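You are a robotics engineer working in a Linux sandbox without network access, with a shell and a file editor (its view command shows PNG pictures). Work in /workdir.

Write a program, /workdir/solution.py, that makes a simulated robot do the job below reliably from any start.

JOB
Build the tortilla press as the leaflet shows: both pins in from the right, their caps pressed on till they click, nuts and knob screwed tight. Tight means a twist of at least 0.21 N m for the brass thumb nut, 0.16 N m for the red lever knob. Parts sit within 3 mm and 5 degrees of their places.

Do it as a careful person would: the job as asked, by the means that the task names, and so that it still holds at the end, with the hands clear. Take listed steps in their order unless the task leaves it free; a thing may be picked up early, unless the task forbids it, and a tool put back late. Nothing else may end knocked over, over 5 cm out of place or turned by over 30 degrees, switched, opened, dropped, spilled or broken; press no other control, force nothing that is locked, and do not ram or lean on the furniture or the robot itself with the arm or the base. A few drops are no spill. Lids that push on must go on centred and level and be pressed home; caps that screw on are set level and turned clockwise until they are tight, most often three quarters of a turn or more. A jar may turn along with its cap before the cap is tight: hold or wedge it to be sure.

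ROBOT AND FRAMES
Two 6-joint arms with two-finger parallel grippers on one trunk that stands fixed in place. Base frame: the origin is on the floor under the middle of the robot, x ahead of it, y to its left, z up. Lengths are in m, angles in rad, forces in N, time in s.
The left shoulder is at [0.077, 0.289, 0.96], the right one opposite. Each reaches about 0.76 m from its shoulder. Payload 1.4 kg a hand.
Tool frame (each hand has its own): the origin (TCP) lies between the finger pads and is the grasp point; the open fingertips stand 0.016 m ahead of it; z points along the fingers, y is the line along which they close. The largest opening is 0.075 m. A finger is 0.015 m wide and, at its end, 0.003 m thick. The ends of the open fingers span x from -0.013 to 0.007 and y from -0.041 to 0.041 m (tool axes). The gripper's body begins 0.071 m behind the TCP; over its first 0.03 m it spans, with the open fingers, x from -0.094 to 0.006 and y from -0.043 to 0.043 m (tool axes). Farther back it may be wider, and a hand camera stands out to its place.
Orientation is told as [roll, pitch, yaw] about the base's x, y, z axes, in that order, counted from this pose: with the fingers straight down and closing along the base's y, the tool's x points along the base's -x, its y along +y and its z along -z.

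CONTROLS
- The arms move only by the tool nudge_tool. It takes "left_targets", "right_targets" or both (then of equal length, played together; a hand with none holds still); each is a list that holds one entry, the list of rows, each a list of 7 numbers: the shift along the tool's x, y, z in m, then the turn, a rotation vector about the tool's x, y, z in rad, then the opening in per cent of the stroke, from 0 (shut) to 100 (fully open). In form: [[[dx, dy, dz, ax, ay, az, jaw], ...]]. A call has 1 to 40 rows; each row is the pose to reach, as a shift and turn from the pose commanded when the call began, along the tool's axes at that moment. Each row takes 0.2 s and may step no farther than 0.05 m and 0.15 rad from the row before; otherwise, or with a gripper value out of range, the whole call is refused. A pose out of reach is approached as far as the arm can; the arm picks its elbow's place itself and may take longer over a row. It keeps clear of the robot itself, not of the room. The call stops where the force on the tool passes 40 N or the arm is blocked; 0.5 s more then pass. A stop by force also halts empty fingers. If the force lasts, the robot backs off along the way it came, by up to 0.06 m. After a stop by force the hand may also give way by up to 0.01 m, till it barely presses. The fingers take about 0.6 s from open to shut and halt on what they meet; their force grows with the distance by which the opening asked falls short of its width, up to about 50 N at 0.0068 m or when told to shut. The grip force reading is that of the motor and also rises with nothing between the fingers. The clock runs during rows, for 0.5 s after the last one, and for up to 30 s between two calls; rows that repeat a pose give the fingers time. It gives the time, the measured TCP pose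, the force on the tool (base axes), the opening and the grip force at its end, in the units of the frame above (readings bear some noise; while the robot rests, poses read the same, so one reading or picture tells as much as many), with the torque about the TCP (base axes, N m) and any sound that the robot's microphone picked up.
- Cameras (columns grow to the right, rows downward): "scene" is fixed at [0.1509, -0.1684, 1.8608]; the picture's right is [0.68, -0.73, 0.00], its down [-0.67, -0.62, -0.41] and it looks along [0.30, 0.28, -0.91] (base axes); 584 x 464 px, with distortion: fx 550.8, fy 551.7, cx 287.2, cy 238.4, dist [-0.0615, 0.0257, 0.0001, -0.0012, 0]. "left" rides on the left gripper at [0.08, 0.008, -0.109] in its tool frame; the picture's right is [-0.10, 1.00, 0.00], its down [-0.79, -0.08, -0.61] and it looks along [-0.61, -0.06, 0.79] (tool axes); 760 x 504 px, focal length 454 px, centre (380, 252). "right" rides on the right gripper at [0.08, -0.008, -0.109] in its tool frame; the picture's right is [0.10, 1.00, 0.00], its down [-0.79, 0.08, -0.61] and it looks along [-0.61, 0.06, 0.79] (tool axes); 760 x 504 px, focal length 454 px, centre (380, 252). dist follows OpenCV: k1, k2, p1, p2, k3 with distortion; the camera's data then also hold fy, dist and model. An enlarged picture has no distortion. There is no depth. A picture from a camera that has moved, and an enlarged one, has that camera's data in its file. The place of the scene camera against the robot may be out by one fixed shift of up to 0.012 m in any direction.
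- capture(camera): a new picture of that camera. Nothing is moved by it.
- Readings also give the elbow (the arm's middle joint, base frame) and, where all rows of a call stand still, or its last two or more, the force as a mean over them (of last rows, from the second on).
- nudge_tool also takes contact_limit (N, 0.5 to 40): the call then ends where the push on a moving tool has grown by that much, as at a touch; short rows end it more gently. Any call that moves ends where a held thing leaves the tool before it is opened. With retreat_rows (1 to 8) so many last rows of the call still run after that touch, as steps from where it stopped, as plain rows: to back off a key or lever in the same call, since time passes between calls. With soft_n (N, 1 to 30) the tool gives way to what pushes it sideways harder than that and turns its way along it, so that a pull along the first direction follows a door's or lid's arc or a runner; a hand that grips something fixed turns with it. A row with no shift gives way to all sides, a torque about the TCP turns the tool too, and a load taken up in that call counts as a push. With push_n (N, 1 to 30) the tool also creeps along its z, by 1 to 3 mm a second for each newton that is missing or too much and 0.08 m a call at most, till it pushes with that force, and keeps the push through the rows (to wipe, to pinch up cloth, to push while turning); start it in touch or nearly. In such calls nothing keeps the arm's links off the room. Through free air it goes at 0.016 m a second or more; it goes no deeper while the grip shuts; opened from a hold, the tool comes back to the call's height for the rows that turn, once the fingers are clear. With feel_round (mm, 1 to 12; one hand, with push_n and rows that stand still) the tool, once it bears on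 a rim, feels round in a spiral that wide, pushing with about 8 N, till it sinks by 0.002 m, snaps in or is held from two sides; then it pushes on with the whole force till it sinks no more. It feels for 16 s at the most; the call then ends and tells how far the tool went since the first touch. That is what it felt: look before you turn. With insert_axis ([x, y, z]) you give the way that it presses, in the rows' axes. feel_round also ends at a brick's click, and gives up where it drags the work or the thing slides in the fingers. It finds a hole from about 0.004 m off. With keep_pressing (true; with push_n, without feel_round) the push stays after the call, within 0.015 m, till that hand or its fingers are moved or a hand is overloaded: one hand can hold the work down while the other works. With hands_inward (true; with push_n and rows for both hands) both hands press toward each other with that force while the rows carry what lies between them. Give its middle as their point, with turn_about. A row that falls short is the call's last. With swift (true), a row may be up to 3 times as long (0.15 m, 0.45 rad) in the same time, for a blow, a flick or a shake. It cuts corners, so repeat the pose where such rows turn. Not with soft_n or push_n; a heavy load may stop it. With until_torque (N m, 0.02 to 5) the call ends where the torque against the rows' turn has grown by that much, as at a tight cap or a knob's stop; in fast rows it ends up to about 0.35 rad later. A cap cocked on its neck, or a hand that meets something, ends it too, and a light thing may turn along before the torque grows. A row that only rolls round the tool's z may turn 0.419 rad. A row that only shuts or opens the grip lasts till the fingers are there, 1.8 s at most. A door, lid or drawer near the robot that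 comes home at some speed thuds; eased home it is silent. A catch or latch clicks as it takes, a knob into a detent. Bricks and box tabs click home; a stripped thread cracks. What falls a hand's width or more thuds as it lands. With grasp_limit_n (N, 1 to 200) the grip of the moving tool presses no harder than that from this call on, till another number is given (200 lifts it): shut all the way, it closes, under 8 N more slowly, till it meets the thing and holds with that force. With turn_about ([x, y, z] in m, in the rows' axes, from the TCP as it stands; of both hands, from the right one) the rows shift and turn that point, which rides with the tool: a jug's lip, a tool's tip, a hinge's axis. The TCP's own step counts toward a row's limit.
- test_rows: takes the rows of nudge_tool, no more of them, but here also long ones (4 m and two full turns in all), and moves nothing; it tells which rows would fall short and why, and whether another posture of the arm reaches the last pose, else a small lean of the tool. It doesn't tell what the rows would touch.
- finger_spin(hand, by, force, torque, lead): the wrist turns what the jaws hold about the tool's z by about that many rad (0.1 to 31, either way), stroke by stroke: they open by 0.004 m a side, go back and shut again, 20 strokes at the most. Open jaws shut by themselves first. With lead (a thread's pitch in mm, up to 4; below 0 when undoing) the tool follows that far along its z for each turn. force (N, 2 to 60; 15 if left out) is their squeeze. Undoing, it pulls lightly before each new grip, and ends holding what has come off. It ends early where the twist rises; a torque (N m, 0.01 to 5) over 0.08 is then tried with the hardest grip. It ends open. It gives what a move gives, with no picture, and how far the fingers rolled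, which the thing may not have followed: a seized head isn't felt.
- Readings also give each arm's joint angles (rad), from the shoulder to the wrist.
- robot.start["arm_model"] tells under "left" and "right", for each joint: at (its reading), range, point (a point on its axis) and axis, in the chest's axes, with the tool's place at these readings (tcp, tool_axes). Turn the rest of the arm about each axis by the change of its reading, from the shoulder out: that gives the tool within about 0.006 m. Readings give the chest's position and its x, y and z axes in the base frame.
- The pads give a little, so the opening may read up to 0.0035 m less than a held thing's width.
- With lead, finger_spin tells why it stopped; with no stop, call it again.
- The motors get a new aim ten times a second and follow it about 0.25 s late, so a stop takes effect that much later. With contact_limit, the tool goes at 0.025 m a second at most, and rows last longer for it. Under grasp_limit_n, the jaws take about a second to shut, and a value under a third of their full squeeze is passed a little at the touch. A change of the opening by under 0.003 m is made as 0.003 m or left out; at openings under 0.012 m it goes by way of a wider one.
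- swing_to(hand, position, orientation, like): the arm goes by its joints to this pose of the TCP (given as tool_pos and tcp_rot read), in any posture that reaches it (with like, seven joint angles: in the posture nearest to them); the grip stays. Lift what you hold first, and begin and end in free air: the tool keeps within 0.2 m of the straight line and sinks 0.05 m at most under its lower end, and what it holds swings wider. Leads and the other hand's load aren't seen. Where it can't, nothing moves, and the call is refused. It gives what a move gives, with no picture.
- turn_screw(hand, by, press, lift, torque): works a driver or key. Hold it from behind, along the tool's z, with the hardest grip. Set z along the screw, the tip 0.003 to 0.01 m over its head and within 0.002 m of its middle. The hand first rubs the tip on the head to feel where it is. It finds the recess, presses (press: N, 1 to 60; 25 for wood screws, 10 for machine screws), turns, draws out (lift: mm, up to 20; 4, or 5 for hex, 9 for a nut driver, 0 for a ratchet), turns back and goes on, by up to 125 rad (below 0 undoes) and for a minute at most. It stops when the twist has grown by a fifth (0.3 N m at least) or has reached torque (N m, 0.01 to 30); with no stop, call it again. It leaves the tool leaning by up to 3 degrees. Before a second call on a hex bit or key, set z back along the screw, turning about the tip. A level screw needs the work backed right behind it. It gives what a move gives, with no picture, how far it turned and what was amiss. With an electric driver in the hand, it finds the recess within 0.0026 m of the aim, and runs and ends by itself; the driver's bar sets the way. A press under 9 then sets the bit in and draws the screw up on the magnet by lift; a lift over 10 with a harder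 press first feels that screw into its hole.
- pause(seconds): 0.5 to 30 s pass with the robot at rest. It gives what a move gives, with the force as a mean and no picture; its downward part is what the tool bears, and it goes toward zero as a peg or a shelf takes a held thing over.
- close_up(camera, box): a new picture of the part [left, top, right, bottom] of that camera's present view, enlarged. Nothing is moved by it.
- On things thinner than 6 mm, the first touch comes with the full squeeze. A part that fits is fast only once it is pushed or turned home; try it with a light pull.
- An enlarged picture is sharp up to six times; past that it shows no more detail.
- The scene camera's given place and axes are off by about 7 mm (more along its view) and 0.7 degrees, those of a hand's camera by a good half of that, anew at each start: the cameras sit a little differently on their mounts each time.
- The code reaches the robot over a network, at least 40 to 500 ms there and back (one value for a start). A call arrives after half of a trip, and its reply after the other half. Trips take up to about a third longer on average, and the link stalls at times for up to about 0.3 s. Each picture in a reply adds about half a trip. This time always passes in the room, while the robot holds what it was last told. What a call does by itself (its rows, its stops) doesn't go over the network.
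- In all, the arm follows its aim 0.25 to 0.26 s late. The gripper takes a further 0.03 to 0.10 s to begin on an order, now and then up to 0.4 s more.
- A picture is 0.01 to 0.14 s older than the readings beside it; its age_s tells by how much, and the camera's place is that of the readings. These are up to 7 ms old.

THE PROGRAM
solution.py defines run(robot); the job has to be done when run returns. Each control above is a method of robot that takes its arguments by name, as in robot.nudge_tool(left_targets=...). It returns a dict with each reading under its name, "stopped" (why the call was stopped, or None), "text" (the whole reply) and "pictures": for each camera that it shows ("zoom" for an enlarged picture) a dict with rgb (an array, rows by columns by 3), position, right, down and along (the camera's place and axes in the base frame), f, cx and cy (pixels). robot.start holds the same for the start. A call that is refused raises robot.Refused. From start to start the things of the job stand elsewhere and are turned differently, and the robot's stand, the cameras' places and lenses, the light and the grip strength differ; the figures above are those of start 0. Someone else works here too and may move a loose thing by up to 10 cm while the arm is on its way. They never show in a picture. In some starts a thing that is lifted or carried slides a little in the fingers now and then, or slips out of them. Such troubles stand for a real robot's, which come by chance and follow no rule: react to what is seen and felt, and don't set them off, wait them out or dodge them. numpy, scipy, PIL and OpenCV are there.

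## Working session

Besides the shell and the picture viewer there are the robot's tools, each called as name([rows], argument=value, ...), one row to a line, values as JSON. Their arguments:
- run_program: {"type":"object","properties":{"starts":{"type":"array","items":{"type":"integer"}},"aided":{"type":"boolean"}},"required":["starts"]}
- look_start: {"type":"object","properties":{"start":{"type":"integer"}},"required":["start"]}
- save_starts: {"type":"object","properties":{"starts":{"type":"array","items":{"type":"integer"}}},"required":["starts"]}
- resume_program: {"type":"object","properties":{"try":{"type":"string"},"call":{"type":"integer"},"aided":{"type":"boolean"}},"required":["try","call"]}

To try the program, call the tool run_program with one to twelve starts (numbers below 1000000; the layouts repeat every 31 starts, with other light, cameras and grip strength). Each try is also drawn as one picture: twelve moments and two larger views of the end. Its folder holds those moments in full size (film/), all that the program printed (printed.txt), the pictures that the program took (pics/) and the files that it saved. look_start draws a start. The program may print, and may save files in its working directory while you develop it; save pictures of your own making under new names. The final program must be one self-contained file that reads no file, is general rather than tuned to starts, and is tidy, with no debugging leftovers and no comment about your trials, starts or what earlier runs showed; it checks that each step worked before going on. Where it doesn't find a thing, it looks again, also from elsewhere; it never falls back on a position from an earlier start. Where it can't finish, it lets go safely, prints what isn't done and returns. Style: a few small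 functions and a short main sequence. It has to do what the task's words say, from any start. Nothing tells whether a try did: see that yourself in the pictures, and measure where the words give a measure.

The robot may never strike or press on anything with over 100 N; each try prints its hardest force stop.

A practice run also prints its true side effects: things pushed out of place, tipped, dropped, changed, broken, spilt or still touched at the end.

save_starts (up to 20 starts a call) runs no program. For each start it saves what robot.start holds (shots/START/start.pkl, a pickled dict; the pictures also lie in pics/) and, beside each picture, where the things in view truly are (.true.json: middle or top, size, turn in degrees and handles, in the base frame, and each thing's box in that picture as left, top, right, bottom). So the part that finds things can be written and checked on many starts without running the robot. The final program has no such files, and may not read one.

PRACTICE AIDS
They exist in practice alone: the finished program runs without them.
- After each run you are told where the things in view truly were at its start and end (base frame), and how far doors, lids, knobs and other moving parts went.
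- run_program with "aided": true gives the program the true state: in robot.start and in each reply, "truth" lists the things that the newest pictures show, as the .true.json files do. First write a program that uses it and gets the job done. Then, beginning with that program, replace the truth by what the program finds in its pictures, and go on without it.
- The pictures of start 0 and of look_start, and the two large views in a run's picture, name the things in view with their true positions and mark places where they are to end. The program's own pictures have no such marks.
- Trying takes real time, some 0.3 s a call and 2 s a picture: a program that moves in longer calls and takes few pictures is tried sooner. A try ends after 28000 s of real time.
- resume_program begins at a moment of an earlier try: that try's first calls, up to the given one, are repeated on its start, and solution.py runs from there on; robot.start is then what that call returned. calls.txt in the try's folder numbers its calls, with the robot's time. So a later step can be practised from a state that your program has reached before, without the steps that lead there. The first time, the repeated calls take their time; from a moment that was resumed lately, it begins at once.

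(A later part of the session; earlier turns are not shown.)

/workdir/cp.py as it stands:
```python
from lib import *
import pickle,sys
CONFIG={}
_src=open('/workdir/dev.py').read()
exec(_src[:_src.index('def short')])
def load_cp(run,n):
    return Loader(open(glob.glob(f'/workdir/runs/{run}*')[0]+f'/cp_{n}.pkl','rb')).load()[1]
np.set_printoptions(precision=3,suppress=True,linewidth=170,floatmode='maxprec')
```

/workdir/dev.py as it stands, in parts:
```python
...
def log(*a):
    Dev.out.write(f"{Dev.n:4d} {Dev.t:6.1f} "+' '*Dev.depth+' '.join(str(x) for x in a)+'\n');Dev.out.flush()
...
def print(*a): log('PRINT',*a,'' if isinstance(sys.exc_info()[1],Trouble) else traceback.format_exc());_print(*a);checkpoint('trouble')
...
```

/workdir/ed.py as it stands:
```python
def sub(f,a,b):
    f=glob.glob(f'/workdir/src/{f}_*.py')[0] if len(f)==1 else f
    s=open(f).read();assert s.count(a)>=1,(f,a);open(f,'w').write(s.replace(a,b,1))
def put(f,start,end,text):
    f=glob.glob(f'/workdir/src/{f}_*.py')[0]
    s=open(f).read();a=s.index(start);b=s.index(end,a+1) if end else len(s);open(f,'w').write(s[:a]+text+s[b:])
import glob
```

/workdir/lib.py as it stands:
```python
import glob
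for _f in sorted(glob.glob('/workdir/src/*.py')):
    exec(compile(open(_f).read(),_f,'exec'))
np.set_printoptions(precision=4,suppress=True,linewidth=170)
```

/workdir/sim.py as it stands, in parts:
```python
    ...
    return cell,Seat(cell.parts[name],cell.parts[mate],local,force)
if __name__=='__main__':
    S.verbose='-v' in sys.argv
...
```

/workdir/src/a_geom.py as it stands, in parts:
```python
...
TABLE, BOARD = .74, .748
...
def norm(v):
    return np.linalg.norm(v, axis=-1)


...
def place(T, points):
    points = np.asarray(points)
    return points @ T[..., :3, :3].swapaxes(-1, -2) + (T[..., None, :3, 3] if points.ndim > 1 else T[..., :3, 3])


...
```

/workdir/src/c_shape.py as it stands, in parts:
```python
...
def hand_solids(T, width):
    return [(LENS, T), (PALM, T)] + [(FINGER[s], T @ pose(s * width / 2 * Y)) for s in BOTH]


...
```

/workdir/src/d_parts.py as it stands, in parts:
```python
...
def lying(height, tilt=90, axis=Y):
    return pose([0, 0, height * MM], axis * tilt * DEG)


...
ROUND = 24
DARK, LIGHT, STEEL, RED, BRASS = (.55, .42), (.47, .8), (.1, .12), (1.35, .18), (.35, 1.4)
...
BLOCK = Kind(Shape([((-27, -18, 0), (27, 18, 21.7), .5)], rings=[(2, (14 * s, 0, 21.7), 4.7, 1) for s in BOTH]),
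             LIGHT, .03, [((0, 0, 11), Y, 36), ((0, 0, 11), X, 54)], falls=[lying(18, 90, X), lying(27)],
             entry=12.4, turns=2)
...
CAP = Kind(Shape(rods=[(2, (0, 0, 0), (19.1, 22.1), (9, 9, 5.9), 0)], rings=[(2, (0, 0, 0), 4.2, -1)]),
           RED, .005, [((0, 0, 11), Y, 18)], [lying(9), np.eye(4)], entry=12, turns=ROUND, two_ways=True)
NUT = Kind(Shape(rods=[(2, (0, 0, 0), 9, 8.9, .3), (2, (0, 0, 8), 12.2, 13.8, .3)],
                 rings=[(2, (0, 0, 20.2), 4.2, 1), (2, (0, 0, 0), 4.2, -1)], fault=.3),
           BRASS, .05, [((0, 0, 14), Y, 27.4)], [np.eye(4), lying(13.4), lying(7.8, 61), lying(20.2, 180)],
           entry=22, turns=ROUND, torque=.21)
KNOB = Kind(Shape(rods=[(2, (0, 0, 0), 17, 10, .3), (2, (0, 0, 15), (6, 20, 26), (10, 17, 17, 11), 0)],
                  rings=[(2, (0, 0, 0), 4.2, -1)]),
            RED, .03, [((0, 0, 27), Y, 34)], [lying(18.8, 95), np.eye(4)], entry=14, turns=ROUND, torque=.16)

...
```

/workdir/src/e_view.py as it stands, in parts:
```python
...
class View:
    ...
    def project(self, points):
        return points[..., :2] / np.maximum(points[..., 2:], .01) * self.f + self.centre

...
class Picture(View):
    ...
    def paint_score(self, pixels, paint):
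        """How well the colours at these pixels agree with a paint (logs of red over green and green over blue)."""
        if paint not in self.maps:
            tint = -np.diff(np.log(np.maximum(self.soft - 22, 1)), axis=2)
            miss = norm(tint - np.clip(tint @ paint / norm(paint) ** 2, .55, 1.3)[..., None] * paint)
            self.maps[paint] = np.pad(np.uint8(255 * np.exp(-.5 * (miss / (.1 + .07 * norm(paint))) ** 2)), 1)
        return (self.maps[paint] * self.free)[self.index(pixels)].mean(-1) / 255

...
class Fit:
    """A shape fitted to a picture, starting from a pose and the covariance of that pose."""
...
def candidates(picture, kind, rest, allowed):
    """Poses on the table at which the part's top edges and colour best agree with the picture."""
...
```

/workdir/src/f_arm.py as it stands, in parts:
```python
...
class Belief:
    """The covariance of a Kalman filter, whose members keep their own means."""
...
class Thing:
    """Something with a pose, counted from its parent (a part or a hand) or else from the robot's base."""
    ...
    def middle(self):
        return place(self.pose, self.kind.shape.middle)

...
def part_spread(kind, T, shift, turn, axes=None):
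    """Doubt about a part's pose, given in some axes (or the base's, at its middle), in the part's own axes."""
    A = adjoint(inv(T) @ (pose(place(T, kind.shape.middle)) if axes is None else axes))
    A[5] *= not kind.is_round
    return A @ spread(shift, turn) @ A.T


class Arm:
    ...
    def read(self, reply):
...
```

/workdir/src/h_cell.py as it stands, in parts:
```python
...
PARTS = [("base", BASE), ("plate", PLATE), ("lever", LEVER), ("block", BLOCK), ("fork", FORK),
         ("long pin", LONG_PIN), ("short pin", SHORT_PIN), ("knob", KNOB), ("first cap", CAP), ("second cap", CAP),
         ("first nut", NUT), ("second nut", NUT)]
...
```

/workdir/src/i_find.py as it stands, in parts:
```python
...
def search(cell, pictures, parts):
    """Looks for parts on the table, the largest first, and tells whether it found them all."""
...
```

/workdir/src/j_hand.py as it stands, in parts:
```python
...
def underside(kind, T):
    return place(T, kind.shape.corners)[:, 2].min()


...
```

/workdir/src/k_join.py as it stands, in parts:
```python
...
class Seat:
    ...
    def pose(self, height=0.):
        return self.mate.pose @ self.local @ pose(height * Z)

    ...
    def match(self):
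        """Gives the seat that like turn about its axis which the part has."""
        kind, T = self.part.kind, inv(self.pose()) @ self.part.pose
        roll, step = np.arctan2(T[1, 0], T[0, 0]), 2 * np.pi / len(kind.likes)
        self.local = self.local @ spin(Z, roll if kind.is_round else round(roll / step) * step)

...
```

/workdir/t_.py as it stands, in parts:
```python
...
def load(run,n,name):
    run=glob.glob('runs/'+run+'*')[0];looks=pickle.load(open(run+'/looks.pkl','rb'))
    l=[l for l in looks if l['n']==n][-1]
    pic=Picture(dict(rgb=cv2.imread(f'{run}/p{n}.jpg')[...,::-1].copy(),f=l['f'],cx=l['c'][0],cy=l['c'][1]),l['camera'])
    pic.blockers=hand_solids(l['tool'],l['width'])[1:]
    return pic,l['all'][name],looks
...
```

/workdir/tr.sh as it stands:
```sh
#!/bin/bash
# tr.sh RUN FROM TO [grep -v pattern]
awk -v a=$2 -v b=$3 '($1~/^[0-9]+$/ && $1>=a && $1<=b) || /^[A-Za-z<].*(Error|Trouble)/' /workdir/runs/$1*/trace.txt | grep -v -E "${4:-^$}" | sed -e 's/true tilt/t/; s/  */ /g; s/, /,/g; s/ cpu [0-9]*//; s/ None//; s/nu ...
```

View /tmp/m.png

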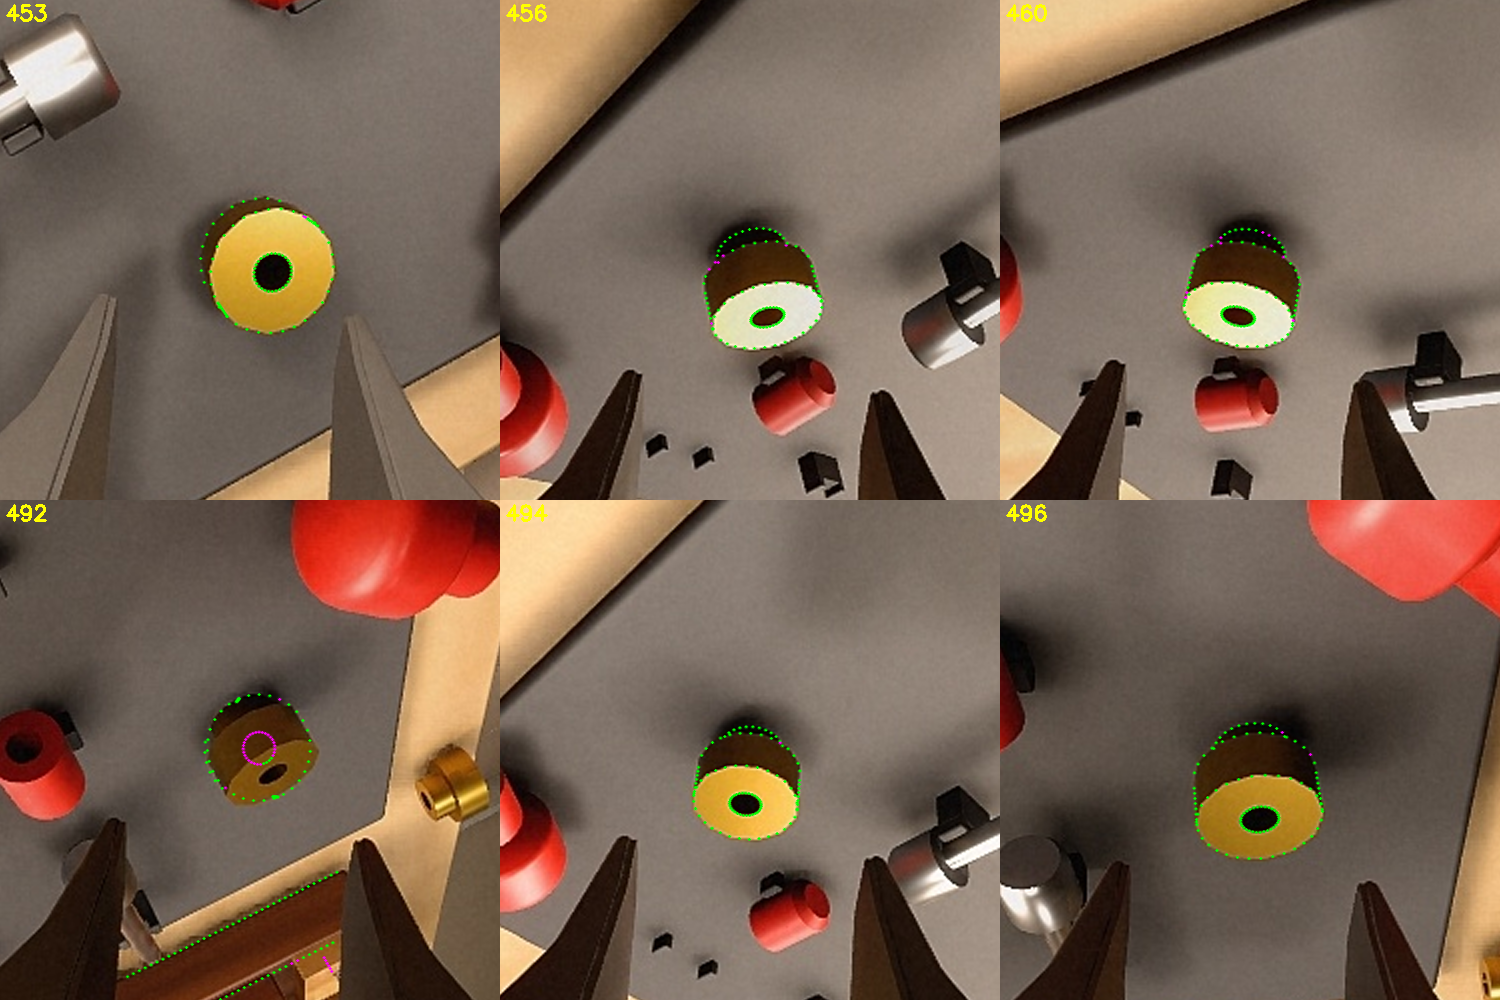

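```bash
cd /workdir && cat > t_c.py <<'EOF'
from cp import *
for n in (20,449,460,562,796):
    c=load_cp('034_start28',n)
    print(n,[(m,c.parts[m].middle.round(3).tolist(),c.parts[m].pose[:3,2].round(1).tolist()) for m in ('first nut','second nut') if c.parts[m].known])
EOF
OMP_NUM_THREADS=1 python t_c.py; W=150 ./tr.sh 034_start28 1 20 'nudge|park' | head -60;  W=170 ./tr.sh 034_start28 796 860 'see . (base|plate|long|short|block|fork|lever|first cap|second cap|knob)|> park|nudge|settled|> recheck|< recheck False|checkpoint|way_round|free_hands|watch' | head -50
```

```text
20 [('first nut', [0.405, -0.064, 0.747], [-0.3, -0.1, 0.9]), ('second nut', [0.393, -0.067, 0.755], [-0.0, -0.0, 1.0])]
449 [('first nut', [0.405, -0.064, 0.747], [-0.3, -0.1, 0.9]), ('second nut', [0.393, -0.067, 0.755], [-0.0, -0.0, 1.0])]
460 [('first nut', [0.397, -0.063, 0.758], [0.0, -0.0, 1.0]), ('second nut', [0.398, -0.062, 0.759], [0.0, 0.0, 1.0])]
562 [('first nut', [0.397, -0.062, 0.759], [0.0, 0.0, 1.0]), ('second nut', [0.398, -0.062, 0.759], [-0.0, 0.0, 1.0])]
796 [('first nut', [0.399, 0.263, 0.792], [0.0, 0.0, 1.0]), ('second nut', [0.398, -0.062, 0.76], [-0.0, 0.0, 1.0])]
 1 0.9 . swing r w75.0 g0.1 F[-0.5,0.8,-0.1] T[-0.01,0.01,-0.01] 
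 3 8.4 . swing l w75.0 g0.0 F[0.1,0.5,-0.7] T[-0.01,0.0,0.03] 
 5 13.9 > search [] [base]
 5 13.9 < search True
 7 17.7 see l base n810 sh0.79 m0.62 [ 0.9 1.0 -1.7] [-1.5 -0.5 0.0] 
 9 23.2 see l base n368 sh0.74 m0.63 [-1.1 -2.1 -2.5] [-0.1 -0.0 -0.0] 
 11 27.6 see l base n319 sh0.77 m0.73 [-1.3 -1.4 -1.3] [-0.0 0.1 -0.0] 
 13 31.2 see l base n291 sh0.67 m0.42 [-5.0 4.7 -2.4] [ 0.5 0.5 -0.1] 
 13 31.2 > search [,,,] [plate,lever,block]
 13 31.2 < search True
 16 50.1 see r base n904 sh0.79 m0.65 [ 10.4 -2.2 -17.1] [-2.3 -3.1 3.5] 
 18 54.3 see r base n319 sh0.78 m0.63 [-4.2 0.7 -6.9] [0.0 0.6 0.3] 
 20 57.8 > search [,,]
 20 57.8 < search True
 20 57.8 < survey
 20 57.8 == checkpoint do_step
 20 57.8 > do_step seat of plate
 20 57.8 > place_part seat of plate
 20 57.8 > fetch plate
 20 57.8 > locate plate
 20 57.8 > inspect plate
 796 2382.2 see l first nut n102 sh0.77 m0.60 [ 0.0 -0.1 0.2] [0.1 0.0 0.0] 
 796 2382.2 < inspect True
 796 2382.2 < verify offset [ 0.0 -0.1 -0.1] turn [ 0.0 0.0 -0.0]
 796 2382.2 < do_step offset [ 0.0 -0.1 -0.1] turn [ 0.0 0.0 -0.0]
 796 2382.2 > do_step seat of second nut
 796 2382.2 > screw_on seat of second nut
 796 2382.2 > place_part seat of second nut
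 796 2382.2 > fetch second nut
 796 2382.2 > locate second nut
 796 2382.2 > inspect second nut
 799 2396.7 NOT r second nut n90 sh0.18 m0.01 [-0.6 0.3 -0.2] [0.1 0.1 0.0] 
 801 2405.5 NOT r second nut n109 sh0.28 m0.03 [ 0.8 -0.5 -0.7] [-0.1 -0.2 -0.0] 
 803 2415.1 NOT r second nut n100 sh0.24 m0.03 [-0.0 -0.1 -0.2] [-0.0 0.0 0.0] 
 805 2425.3 NOT r second nut n105 sh0.23 m0.01 [-0.8 -0.0 0.2] [-0.1 0.1 0.0] 
 807 2434.6 NOT r second nut n99 sh0.19 m0.03 [-1.0 -0.4 -0.2] [-0.1 0.2 -0.0] 
 807 2434.6 < inspect False
 807 2434.6 > hunt second nut
 809 2444.4 > search [] [second nut]
 809 2444.4 < search False
 811 2449.8 > search [] [second nut]
 811 2449.8 < search False
 813 2456.1 > search_press [] second nut
 813 2456.1 < search_press False
 815 2469.1 > search [] [second nut]
 815 2469.1 < search False
 818 2485.9 > search [] [second nut]
 818 2485.9 < search True
 818 2485.9 < hunt
 818 2485.9 > inspect second nut
 820 2495.2 see l second nut n129 sh0.77 m0.64 [-3.1 -0.1 2.2] [-0.3 0.0 -0.0] 
 822 2504.0 see l second nut n110 sh0.77 m0.67 [-2.8 -1.3 -1.0] [ 0.2 -0.0 -0.0] 
 822 2504.0 < inspect True
 822 2504.0 < locate
 822 2504.0 > make_room second nut [,,]
 822 2504.0 > plan_fetch second nut [station(left),station(right)]
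 822 2504.0 < plan_fetch [[[station(right),station(right)],],[[station(left),station(left)],]]
 822 2504.0 < make_room [[[station(right),station(right)],],[[station(left),station(left)],]]
 822 2504.0 > pick_up second nut station(right)
 822 2504.0 > take_hold right second nut
 825 2535.9 see r second nut n105 sh0.77 m0.70 [ 0.6 -0.4 0.0] [0.1 0.1 0.0] 
 827 2537.9 NOT r plate n37 sh0.64 m0.24 [ 0.1 -0.3 -0.0] [-0.0 -0.0 -0.1] 
 827 2537.9 NOT r long pin n46 sh0.53 m-0.01 [ 0.4 -0.5 -0.5] [-0.0 0.1 -0.0] 
 827 2537.9 see r second nut n103 sh0.76 m0.67 [-0.1 0.2 -0.0] [0.1 0.1 0.0] 
 832 2545.4 > put_down station(right)
 832 2545.4 > carry station(right)
 833 2545.4 see r second nut n69 sh0.78 m0.65 [-0.3 0.1 0.4] [0.1 0.1 0.0] 
 834 2552.1 < carry
 835 2552.1 see r second nut n69 sh0.79 m0.76 [ 0.2 0.1 -0.0] [ 0.0 -0.2 -0.0] 
 841 2560.1 > let_go right
 844 2564.5 > locate second nut
```

```bash
cd /workdir && cat > e12.py <<'EOF'
from ed import *
sub('d','''            RED, .03, [((0, 0, 27), Y, 34)], [lying(18.8, 95), np.eye(4)], entry=14, turns=ROUND, torque=.16)''',
'''            RED, .03, [((0, 0, 27), Y, 34)], [lying(18.8, 95), np.eye(4)], [lying(41, 180)],
            entry=14, turns=ROUND, torque=.16)''')
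sub('d','''           RED, .005, [((0, 0, 11), Y, 18)], [lying(9), np.eye(4)], entry=12, turns=ROUND, two_ways=True)''',
'''           RED, .005, [((0, 0, 11), Y, 18)], [lying(9), np.eye(4)], [lying(22.1, 180)],
           entry=12, turns=ROUND, two_ways=True)''')
EOF
python e12.py; cat > t_d.py <<'EOF'
"""dataset of hypotheses for loose small parts"""
from cp import *
import re
K=dict(PARTS);rng=np.random.default_rng(0)
runs=sorted(glob.glob('runs/03[034]_*'))[int(sys.argv[1])::2];out=[]
def feats(pic,part,T):
    kind=part.kind
    for tilt in (10,4) if part.strayed or kind is NUT else (5,) if kind in (BLOCK,KNOB) else (2,):
        fit=Fit(pic,kind.shape,T,part_spread(kind,T,4,[tilt,tilt,2]),pic.blockers);T=fit.pose
    if fit.hidden: return None
    e=fit.edges
    paint=pic.paint_score(pic.project(place(e.seen,kind.core)),kind.paint)
    # length of distinct edges in mm
    px=e.pixels/e.scale.mean()/.002;cells=len(np.unique(np.floor(px).astype(int),axis=0))
    return dict(T=T,merit=fit.merit,paint=paint,shown=e.shown,n=len(e.at),w=e.weights.sum(),share=fit.share,cells=cells,scores=fit.scores,weights=e.weights)
for run in runs:
    looks=pickle.load(open(run+'/looks.pkl','rb'));L=open(run+'/trace.txt').read().splitlines()
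    pend={}
    for i,l in enumerate(L):
        m=re.match(r' *(\d+) .*> recheck \w+ (.*)',l)
        if m and K[m[2]] in (NUT,KNOB,CAP,BLOCK): pend.setdefault(m[2],[]).append(int(m[1]))
        m=re.match(r' *(\d+) .*PRINT .*(stopped|missed)',l)
        if m: pend={}
        m=re.match(r' *(\d+) .*> pick_up (.*) station',l)
        if m and m[2] in pend:
            name=m[2];seg=[]
            for x in L[i+1:i+60]:
                if 'TROUBLE' in x or '> carry' in x: break
                seg.append(x)
            if 'TROUBLE' in x: continue
            ns=[int(y.split()[0]) for y in seg if re.search(f'see . {name} ',y)]
            if len(ns)<2: continue
            true=[q for q in looks if q['n']==ns[1]][-1]['all'][name];kind=K[name];todo=pend.pop(name)
            odd=abs(true[2,2]-1)>.1 and kind is NUT or true[2,2]<-.8
            for n in todo:
                if not odd and rng.random()>.45: continue
                q=[q for q in looks if q['n']==n][-1]
                pic=Picture(dict(rgb=cv2.imread(f'{run}/p{n}.jpg')[...,::-1].copy(),f=q['f'],cx=q['c'][0],cy=q['c'][1]),q['camera'])
                pic.blockers=hand_solids(q['tool'],q['width'])[1:]+[(K[a].shape,P) for a,P in q['all'].items() if a!=name and norm(P[:3,3]-true[:3,3])>.015]
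                part=Thing(Belief(),name,kind);part.strayed=True;mid=place(true,kind.shape.middle)
                if norm(mid-place(q['all'][name],kind.shape.middle))>.04: continue
                level=max(underside(kind,true),BOARD);H=[feats(pic,part,true)]
                for rest in part.rests:
                    H+=[feats(pic,part,C) for C in candidates(pic,kind,pose((level-.002)*Z)@rest,lambda xy:norm(xy-mid[:2])<.03)]
                out.append(dict(run=run[5:],n=n,name=name,true=true,H=H))
    print(run,len(out),flush=True)
    pickle.dump(out,open(f'/tmp/hyp{sys.argv[1]}.pkl','wb'))
EOF
export OMP_NUM_THREADS=1; (timeout 570 python t_d.py 0 > /tmp/d0 2>&1 & timeout 570 python t_d.py 1 > /tmp/d1 2>&1; wait); tail -n 3 /tmp/d0 /tmp/d1
```

```text
==> /tmp/d0 <==
runs/034_start47 207
runs/034_start56 207
runs/034_start94 215

==> /tmp/d1 <==
runs/034_start49 207
runs/034_start57 217
runs/034_start97 221
```

```bash
cd /workdir && cat > t_e.py <<'EOF'
from cp import *
K=dict(PARTS)
D=pickle.load(open('/tmp/hyp0.pkl','rb'))+pickle.load(open('/tmp/hyp1.pkl','rb'))
def ang(kind,A,B):
    c=A[:3,2]@B[:3,2]
    return np.degrees(np.arccos(np.clip(c,-1,1)))
for d in D:
    kind=K[d['name']];d['kind']=kind
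    H=[h for h in d['H'] if h]
    for h in H: h['ang']=ang(kind,h['T'],d['true'])
    d['good']=[h for h in H if h['ang']<15];d['bad']=[h for h in H if h['ang']>30]
D=[d for d in D if d['good'] and d['bad']]
def base(h): return (h['merit']+.25*h['paint'])*min(1,h['shown']/.8)**.5
def report(name,f,verbose=False):
    s=name+': '
    for kind,kn in ((NUT,'nut'),(KNOB,'knob'),(CAP,'cap'),(BLOCK,'block')):
        m=np.array([max(map(f,d['good']))-max(map(f,d['bad'])) for d in D if d['kind'] is kind]);g=np.array([max(map(f,d['good'])) for d in D if d['kind'] is kind])
        s+=f'{kn} n{len(m)} <0:{(m<0).sum()} <-.06:{(m<-.06).sum()} >.06:{(m>.06).sum()} med{np.median(m):.2f} g{np.percentile(g,5):.2f}/{np.median(g):.2f} | '
    print(s)
if __name__=='__main__':
    report('base',base)
    for k in (.1,.2,.3,.4):
        report(f'w{k}',lambda h:base(h)+k*np.log(h['w']))
        report(f'n{k}',lambda h:base(h)+k*np.log(h['n']/100))
        report(f'cells{k}',lambda h:base(h)+k*np.log(h['cells']/60))
    for kind in (NUT,KNOB,CAP,BLOCK):
        for key in ('w','n','cells','shown'):
            print(key,np.percentile([max(d['good'],key=base)[key] for d in D if d['kind'] is kind],[2,10,50,90]),np.percentile([max(d['bad'],key=base)[key] for d in D if d['kind'] is kind],[2,10,50,90]))
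EOF
OMP_NUM_THREADS=1 python t_e.py; sed -n 1,147p src/c_shape.py
```

```text
base: nut n104 <0:1 <-.06:0 >.06:97 med0.17 g0.66/0.79 | knob n143 <0:18 <-.06:3 >.06:100 med0.09 g0.73/0.87 | cap n146 <0:52 <-.06:8 >.06:51 med0.03 g0.74/0.89 | block n40 <0:0 <-.06:0 >.06:40 med0.23 g0.90/0.97 | 
w0.1: nut n104 <0:1 <-.06:0 >.06:100 med0.18 g0.91/1.04 | knob n143 <0:3 <-.06:0 >.06:125 med0.18 g1.04/1.16 | cap n146 <0:27 <-.06:10 >.06:80 med0.07 g0.97/1.13 | block n40 <0:0 <-.06:0 >.06:40 med0.27 g1.21/1.28 | 
n0.1: nut n104 <0:1 <-.06:0 >.06:100 med0.18 g0.66/0.80 | knob n143 <0:3 <-.06:0 >.06:126 med0.16 g0.76/0.89 | cap n146 <0:25 <-.06:8 >.06:79 med0.07 g0.69/0.87 | block n40 <0:0 <-.06:0 >.06:40 med0.27 g0.94/1.02 | 
cells0.1: nut n104 <0:0 <-.06:0 >.06:99 med0.18 g0.67/0.80 | knob n143 <0:4 <-.06:0 >.06:123 med0.15 g0.76/0.89 | cap n146 <0:27 <-.06:9 >.06:74 med0.06 g0.70/0.86 | block n40 <0:0 <-.06:0 >.06:40 med0.28 g0.97/1.05 | 
w0.2: nut n104 <0:1 <-.06:0 >.06:101 med0.17 g1.16/1.30 | knob n143 <0:2 <-.06:0 >.06:134 med0.24 g1.33/1.45 | cap n146 <0:27 <-.06:11 >.06:90 med0.09 g1.18/1.37 | block n40 <0:0 <-.06:0 >.06:40 med0.30 g1.50/1.60 | 
n0.2: nut n104 <0:1 <-.06:0 >.06:101 med0.18 g0.65/0.80 | knob n143 <0:0 <-.06:0 >.06:137 med0.22 g0.78/0.91 | cap n146 <0:30 <-.06:9 >.06:95 med0.10 g0.63/0.85 | block n40 <0:0 <-.06:0 >.06:40 med0.32 g0.97/1.07 | 
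cells0.2: nut n104 <0:0 <-.06:0 >.06:100 med0.17 g0.67/0.82 | knob n143 <0:1 <-.06:0 >.06:131 med0.20 g0.79/0.92 | cap n146 <0:26 <-.06:8 >.06:84 med0.07 g0.66/0.84 | block n40 <0:0 <-.06:0 >.06:40 med0.32 g1.03/1.13 | 
w0.3: nut n104 <0:1 <-.06:0 >.06:99 med0.15 g1.39/1.55 | knob n143 <0:1 <-.06:0 >.06:137 med0.28 g1.62/1.73 | cap n146 <0:32 <-.06:12 >.06:94 med0.12 g1.38/1.62 | block n40 <0:0 <-.06:0 >.06:40 med0.33 g1.81/1.92 | 
n0.3: nut n104 <0:0 <-.06:0 >.06:98 med0.17 g0.64/0.81 | knob n143 <0:0 <-.06:0 >.06:139 med0.26 g0.80/0.94 | cap n146 <0:47 <-.06:20 >.06:92 med0.14 g0.57/0.84 | block n40 <0:0 <-.06:0 >.06:40 med0.34 g1.01/1.13 | 
cells0.3: nut n104 <0:0 <-.06:0 >.06:100 med0.17 g0.69/0.84 | knob n143 <0:0 <-.06:0 >.06:136 med0.23 g0.81/0.95 | cap n146 <0:42 <-.06:8 >.06:96 med0.10 g0.61/0.82 | block n40 <0:0 <-.06:0 >.06:40 med0.36 g1.09/1.20 | 
w0.4: nut n104 <0:0 <-.06:0 >.06:91 med0.13 g1.63/1.81 | knob n143 <0:1 <-.06:0 >.06:139 med0.28 g1.89/2.00 | cap n146 <0:45 <-.06:14 >.06:93 med0.13 g1.60/1.87 | block n40 <0:0 <-.06:0 >.06:40 med0.36 g2.12/2.24 | 
n0.4: nut n104 <0:4 <-.06:0 >.06:96 med0.15 g0.62/0.82 | knob n143 <0:1 <-.06:0 >.06:139 med0.28 g0.81/0.97 | cap n146 <0:54 <-.06:44 >.06:88 med0.18 g0.52/0.84 | block n40 <0:0 <-.06:0 >.06:40 med0.35 g1.07/1.18 | 
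cells0.4: nut n104 <0:0 <-.06:0 >.06:96 med0.16 g0.69/0.85 | knob n143 <0:0 <-.06:0 >.06:136 med0.26 g0.83/0.99 | cap n146 <0:47 <-.06:23 >.06:92 med0.13 g0.56/0.80 | block n40 <0:0 <-.06:0 >.06:40 med0.39 g1.18/1.29 | 
w [ 9.454 10.42  11.866 15.561] [ 8.435  9.614 10.51  16.193]
n [ 63.06  85.3  106.   121.  ] [ 70.24  80.3   91.   128.  ]
cells [49. 57. 70. 76.] [48.  52.  60.  76.7]
shown [0.948 0.971 1.    1.   ] [0.925 1.    1.    1.   ]
w [12.569 13.975 17.584 20.879] [ 4.165  4.729  7.429 17.889]
n [ 85.84 101.2  128.   139.  ] [ 34.68  43.2   61.   106.  ]
cells [65. 69. 78. 86.] [27.68 35.2  44.   77.  ]
shown [0.808 0.892 0.989 1.   ] [0.762 0.879 1.    1.   ]
w [ 6.936  8.899 13.153 14.057] [ 4.658  6.469  9.538 10.452]
n [ 51.3  57.  100.  109. ] [35.8 44.5 59.  91. ]
cells [31.7 38.  52.  62. ] [20.  27.5 39.  46. ]
shown [0.867 0.949 1.    1.   ] [0.593 0.795 1.    1.   ]
w [19.295 20.544 24.444 24.444] [ 7.8    9.525 14.973 18.841]
n [140.92 154.   173.   173.  ] [ 38.   56.3  92.  131.4]
cells [104.34 116.7  132.5  138.  ] [ 38.   52.7  81.5 102.3]
shown [0.905 0.968 1.    1.   ] [0.662 0.774 0.903 1.   ]

# ---------------------------------------------------------------- shapes, their outlines and what they hide

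class Shape:
    """Boxes (low, high, bevel), rods (axis, end, lengths, radii, bevel), other convex solids (corners),
    rims of holes or drawn rings (axis, middle, radius, facing) and plain edges (from, to), all in mm.
    The fault is how far off an edge may seem to lie."""

    def __init__(self, boxes=(), rods=(), hulls=(), rings=(), edges=(), grain=8, fault=.15):
        solids = [list(product(*zip(low, high))) for low, high, _ in boxes]
        solids += [rod_corners(*rod[:4]) for rod in rods] + list(hulls)
        solids = [ConvexHull(np.array(corners) * MM) for corners in solids]
        self.solids = [solid.points for solid in solids]
        self.planes = [np.unique(solid.equations.round(7), axis=0) for solid in solids]
        self.slack = [(.3 * part[-1] + .3) * MM for part in (*boxes, *rods)] + [-MM] * len(hulls)
        self.corners = np.concatenate(self.solids + [np.array(ends) * MM for ends in edges])
        self.middle = (self.corners.min(0) + self.corners.max(0)) / 2
        self.radius, self.fault = norm(self.corners - self.middle).max(), fault * MM
        self.skin = np.concatenate([surface(solid, grain * MM) for solid in solids] or [self.corners])
        rows = [row for box in boxes for row in box_edges(*box)] + [row for rod in rods for row in rod_edges(*rod)]
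        rows += [circle(k, middle, r, [facing, 0], [facing, 0]) for k, middle, r, facing in rings]
        rows += [flank(*np.array(ends), 0, 0, 1) for ends in edges]
        if rows:
            self.at, self.along, self.n1, self.n2, self.bevel, self.flank = map(np.concatenate, zip(*rows))
            self.row = np.repeat(np.arange(len(rows)), [len(row[0]) for row in rows])
            self.weight = np.bincount(self.row)[self.row] ** -.7

    def outline(self, eye):
        """Points, directions, weights and numbers of the edges that show to the eye; short edges tell the most."""
        view = unit(eye - self.at)
        faces = (dot(self.n1, view) > .04).astype(int) + (dot(self.n2, view) > .04)
        across, out = unit(np.cross(self.along, view)), unit(self.n1 + self.n2)
        way = np.where(faces == 2, out, across * np.sign(dot(across, out)))
        keep = (faces == 1) | (faces == 2) & (abs(dot(self.n1, self.n2) - .75) > .249)
        toward, (slope, rest) = np.cross(across, self.along), np.split(self.n1[:, :2], 2, axis=1)
        share = -slope * dot(self.along, view) / (dot(toward, view) + 1e-9)
        rim = slope * self.along + share * toward + np.sqrt(abs(rest ** 2 - share ** 2)) * self.flank * across
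        keep = np.where(self.flank, abs(share) < rest, keep)[:, 0]
        at = self.at + np.where(self.flank, rim, way) * self.bevel
        along = np.where(self.flank, np.cross(rim, view), self.along)
        return at[keep], along[keep], self.weight[keep], self.row[keep]

    def hides(self, points, eye):
        """Which of the points lie behind this shape."""
        hidden = np.zeros(len(points), bool)
        for planes, slack in zip(self.planes, self.slack):
            a = planes[:, :3] @ points.T + planes[:, 3:] + slack
            b = planes[:, :3] @ eye[:, None] + planes[:, 3:] + slack
            t = a / (a - b + 1e-12)
            hidden |= np.where(a > b, t, 0).max(0, initial=0) < np.where(a < b, t, 1).min(0, initial=1)
        return hidden

    def distance(self, points):
        """About how far each point lies outside the shape."""
        return np.min([(planes[:, :3] @ points.T + planes[:, 3:]).max(0) for planes in self.planes], axis=0)


def surface(solid, step):
    points = []
    for corners in solid.points[solid.simplices]:
        n = int(norm(corners - np.roll(corners, 1, 0)).max() / step * 1.5) + 1
        shares = np.array([(i, j, n - i - j) for i in range(n + 1) for j in range(n + 1 - i)]) / n
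        points.append(shares @ corners)
    points = np.concatenate([solid.points, *points])
    return points[np.unique(np.round(points / step), axis=0, return_index=True)[1]]


def rod_corners(k, end, lengths, radii):
    profile = np.outer(np.r_[0, lengths], np.eye(3)[k]) + np.outer(radii, np.eye(3)[k - 1])
    return place(spin(np.eye(3)[k], np.arange(16) * np.pi / 8), profile).reshape(-1, 3) + end


def stations(low, high, step=3):
    n = max(3, round((high - low) / step))
    return low + (np.arange(n) + .5) * (high - low) / n


def edge_row(at, along, n1, n2, bevel, side=0):
    """Points on the axis of an edge's rounding, and the faces that meet there."""
    vectors = [np.broadcast_to(v, at.shape) for v in (along, n1, n2)]
    return [at * MM, *vectors, np.ones((len(at), 1)) * bevel * MM, np.full((len(at), 1), side)]


def flank(a, b, first, last, side):
    """One side of the outline of a cone between two points, with its first and last radius."""
    slope, rest = normal = unit(np.array([first - last, norm(b - a)]))
    shares = stations(0, norm(b - a) / rest, 1.5)[:, None] * rest / norm(b - a)
    radii = (first + (last - first) * shares) / rest
    return edge_row(a + (b - a) * shares - unit(b - a) * slope * radii, unit(b - a), [*normal, 0], X, radii, side)


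def box_edges(low, high, bevel):
    ends = np.array([low, high], float) + [[bevel], [-bevel]]
    for k, a, b in np.ndindex(3, 2, 2):
        along, u, v = np.roll(np.eye(3), -k, axis=0)
        at = np.outer(stations(*ends[:, k]), along) + ends[a] * u + ends[b] * v
        yield edge_row(at, along, u * (2 * a - 1), v * (2 * b - 1), bevel)


def circle(k, middle, r, first, second, bevel=0):
    """A round edge between two faces, whose normals are given along the axis and away from it."""
    axis, u, v = np.roll(np.eye(3), -k, axis=0)
    angles = stations(0, 2 * np.pi, min(3 / r, .2))
    radial = np.outer(np.cos(angles), u) + np.outer(np.sin(angles), v)
    n1, n2 = (along * axis + away * radial for along, away in (first, second))
    return edge_row(middle + radial * r - (n1 + n2) / (1 + dot(n1, n2)) * bevel, np.cross(axis, radial), n1, n2, bevel)


def rod_edges(k, end, lengths, radii, bevel):
    lengths, radii = np.broadcast_arrays(np.r_[0, lengths], radii)
    middles = end + np.outer(lengths, np.eye(3)[k])
    normals = unit(np.r_[[[-1, 0]], np.c_[-np.diff(radii), np.diff(lengths)], [[1, 0]]])
    return ([circle(k, *corner, bevel) for corner in zip(middles, radii, normals, normals[1:])]
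            + [flank(*cone, side) for cone in zip(middles, middles[1:], radii, radii[1:]) for side in BOTH])


def finger(s):
    tip, waist, root = (list(product((front, 6.5), (0, s * thick), [z]))
                        for z, front, thick in ((15, -5.5, 1.9), (-13.5, -30, 6.5), (-52, -65, 22)))
    shape = Shape(hulls=[tip + waist, waist + root, list(product((-96, 7), (0, s * 22), (-72, -52)))], grain=6)
    shape.skin = shape.skin[RANDOM.random(len(shape.skin)) < .035 / norm(shape.skin - TIP * Z + 1e-9) - .1]
    return shape


def finger_edges(s):
    back = [(6.36, s * 1.89, 13), (6.52, s * 6.46, -13.46), (6.88, s * 22.13, -51.69)]
    return Shape(edges=[back[:2], back[1:], [(-6.12, s * -.85, 13.07), (-51.03, s * 1.78, -36.92)]])


TIP = .015
FINGER, FINGER_EDGES = ({s: make(s) for s in BOTH} for make in (finger, finger_edges))
PALM = Shape([((-96, -48, -90), (7, 48, -71), 0)], [(2, (-44, 0, -200), 112, 31, 0)], grain=18)
LENS = Shape([((64, -24, -126), (96, 24, -93), 0)], grain=14,
             hulls=[[*product((-20,), (-12, 12), (-175, -135)), *product((80,), (-18, 18), (-130, -108))]])
LIMBS = {1: Shape(rods=[(2, (20, 0, -30), 335, 48, 0), (1, (20, -70, 264), 140, 48, 0)], grain=35),
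         2: Shape(hulls=[[*rod_corners(0, (-20, 0, 264), 40, 46), *rod_corners(0, (265, 0, 324), 40, 42)]], grain=35),
         3: Shape([((230, -42, 215), (305, 42, 360), 0)], [(0, (300, 0, 255), 55, 36, 0)], grain=30)}


def hand_solids(T, width):
    return [(LENS, T), (PALM, T)] + [(FINGER[s], T @ pose(s * width / 2 * Y)) for s in BOTH]


def arm_solids(side, q, width):
    chain = links(side, q)
    return hand_solids(chain[5] @ TOOL, width) + [(shape, chain[j]) for j, shape in LIMBS.items()]
```

```bash
cd /workdir && ls && wc -l src/*.py && cat build.py && cat ed.py
```

```text
build.py
chock.py
cmds.py
cp.py
dev.py
e1.py
e10.py
e11.py
e12.py
e2.py
e3.py
e4.py
e5.py
e6.py
e7.py
e8.py
e9.py
ed.py
endpose.py
exp_a.py
exp_b.py
exp_c.py
exp_d.py
exp_e.py
exp_f.py
exp_fine.py
exp_survey.py
g_.py
guardS.pkl
lib.py
mont.py
old
ov.py
params.json
pics
runs
shots
show.py
show2.py
sim.py
sims.sh
solution.py
src
start0
sum.sh
t1.py
t2.py
t2_.py
t3.py
t3_.py
t_.py
t_b.py
t_c.py
t_d.py
t_e.py
t_l.py
tfind.py
tfind2.py
tguard.py
tguard2.py
tguard3.py
tl.py
tp.sh
tpaint.py
tpaint2.py
tplan.py
tpress.py
tr.sh
ttrack.py
   107 src/a_geom.py
    67 src/b_kin.py
   147 src/c_shape.py
   101 src/d_parts.py
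   286 src/e_view.py
   228 src/f_arm.py
   187 src/g_plan.py
   168 src/h_cell.py
   178 src/i_find.py
   231 src/j_hand.py
   352 src/k_join.py
    82 src/l_main.py
  2134 total
"""build.py -> final; build.py dev [key=value ...] [extra.py] -> traced"""
import glob,sys
s='\n'.join(open(f).read().strip('\n')+'\n\n' for f in sorted(glob.glob('/workdir/src/*.py'))).rstrip('\n')+'\n'
if sys.argv[1:]:
    cfg={a.split('=')[0]:(int(v) if (v:=a.split('=')[1]).isdigit() else v) for a in sys.argv[1:] if '=' in a}
    s+=f'\n\nCONFIG={cfg!r}\n'+open('/workdir/dev.py').read()
    for f in sys.argv[1:]:
        if f.endswith('.py'): s+='\n\n'+open(f).read()
open('/workdir/solution.py','w').write(s)
print(len(s.splitlines()),'lines')
def sub(f,a,b):
    f=glob.glob(f'/workdir/src/{f}_*.py')[0] if len(f)==1 else f
    s=open(f).read();assert s.count(a)>=1,(f,a);open(f,'w').write(s.replace(a,b,1))
def put(f,start,end,text):
    f=glob.glob(f'/workdir/src/{f}_*.py')[0]
    s=open(f).read();a=s.index(start);b=s.index(end,a+1) if end else len(s);open(f,'w').write(s[:a]+text+s[b:])
import glob
```

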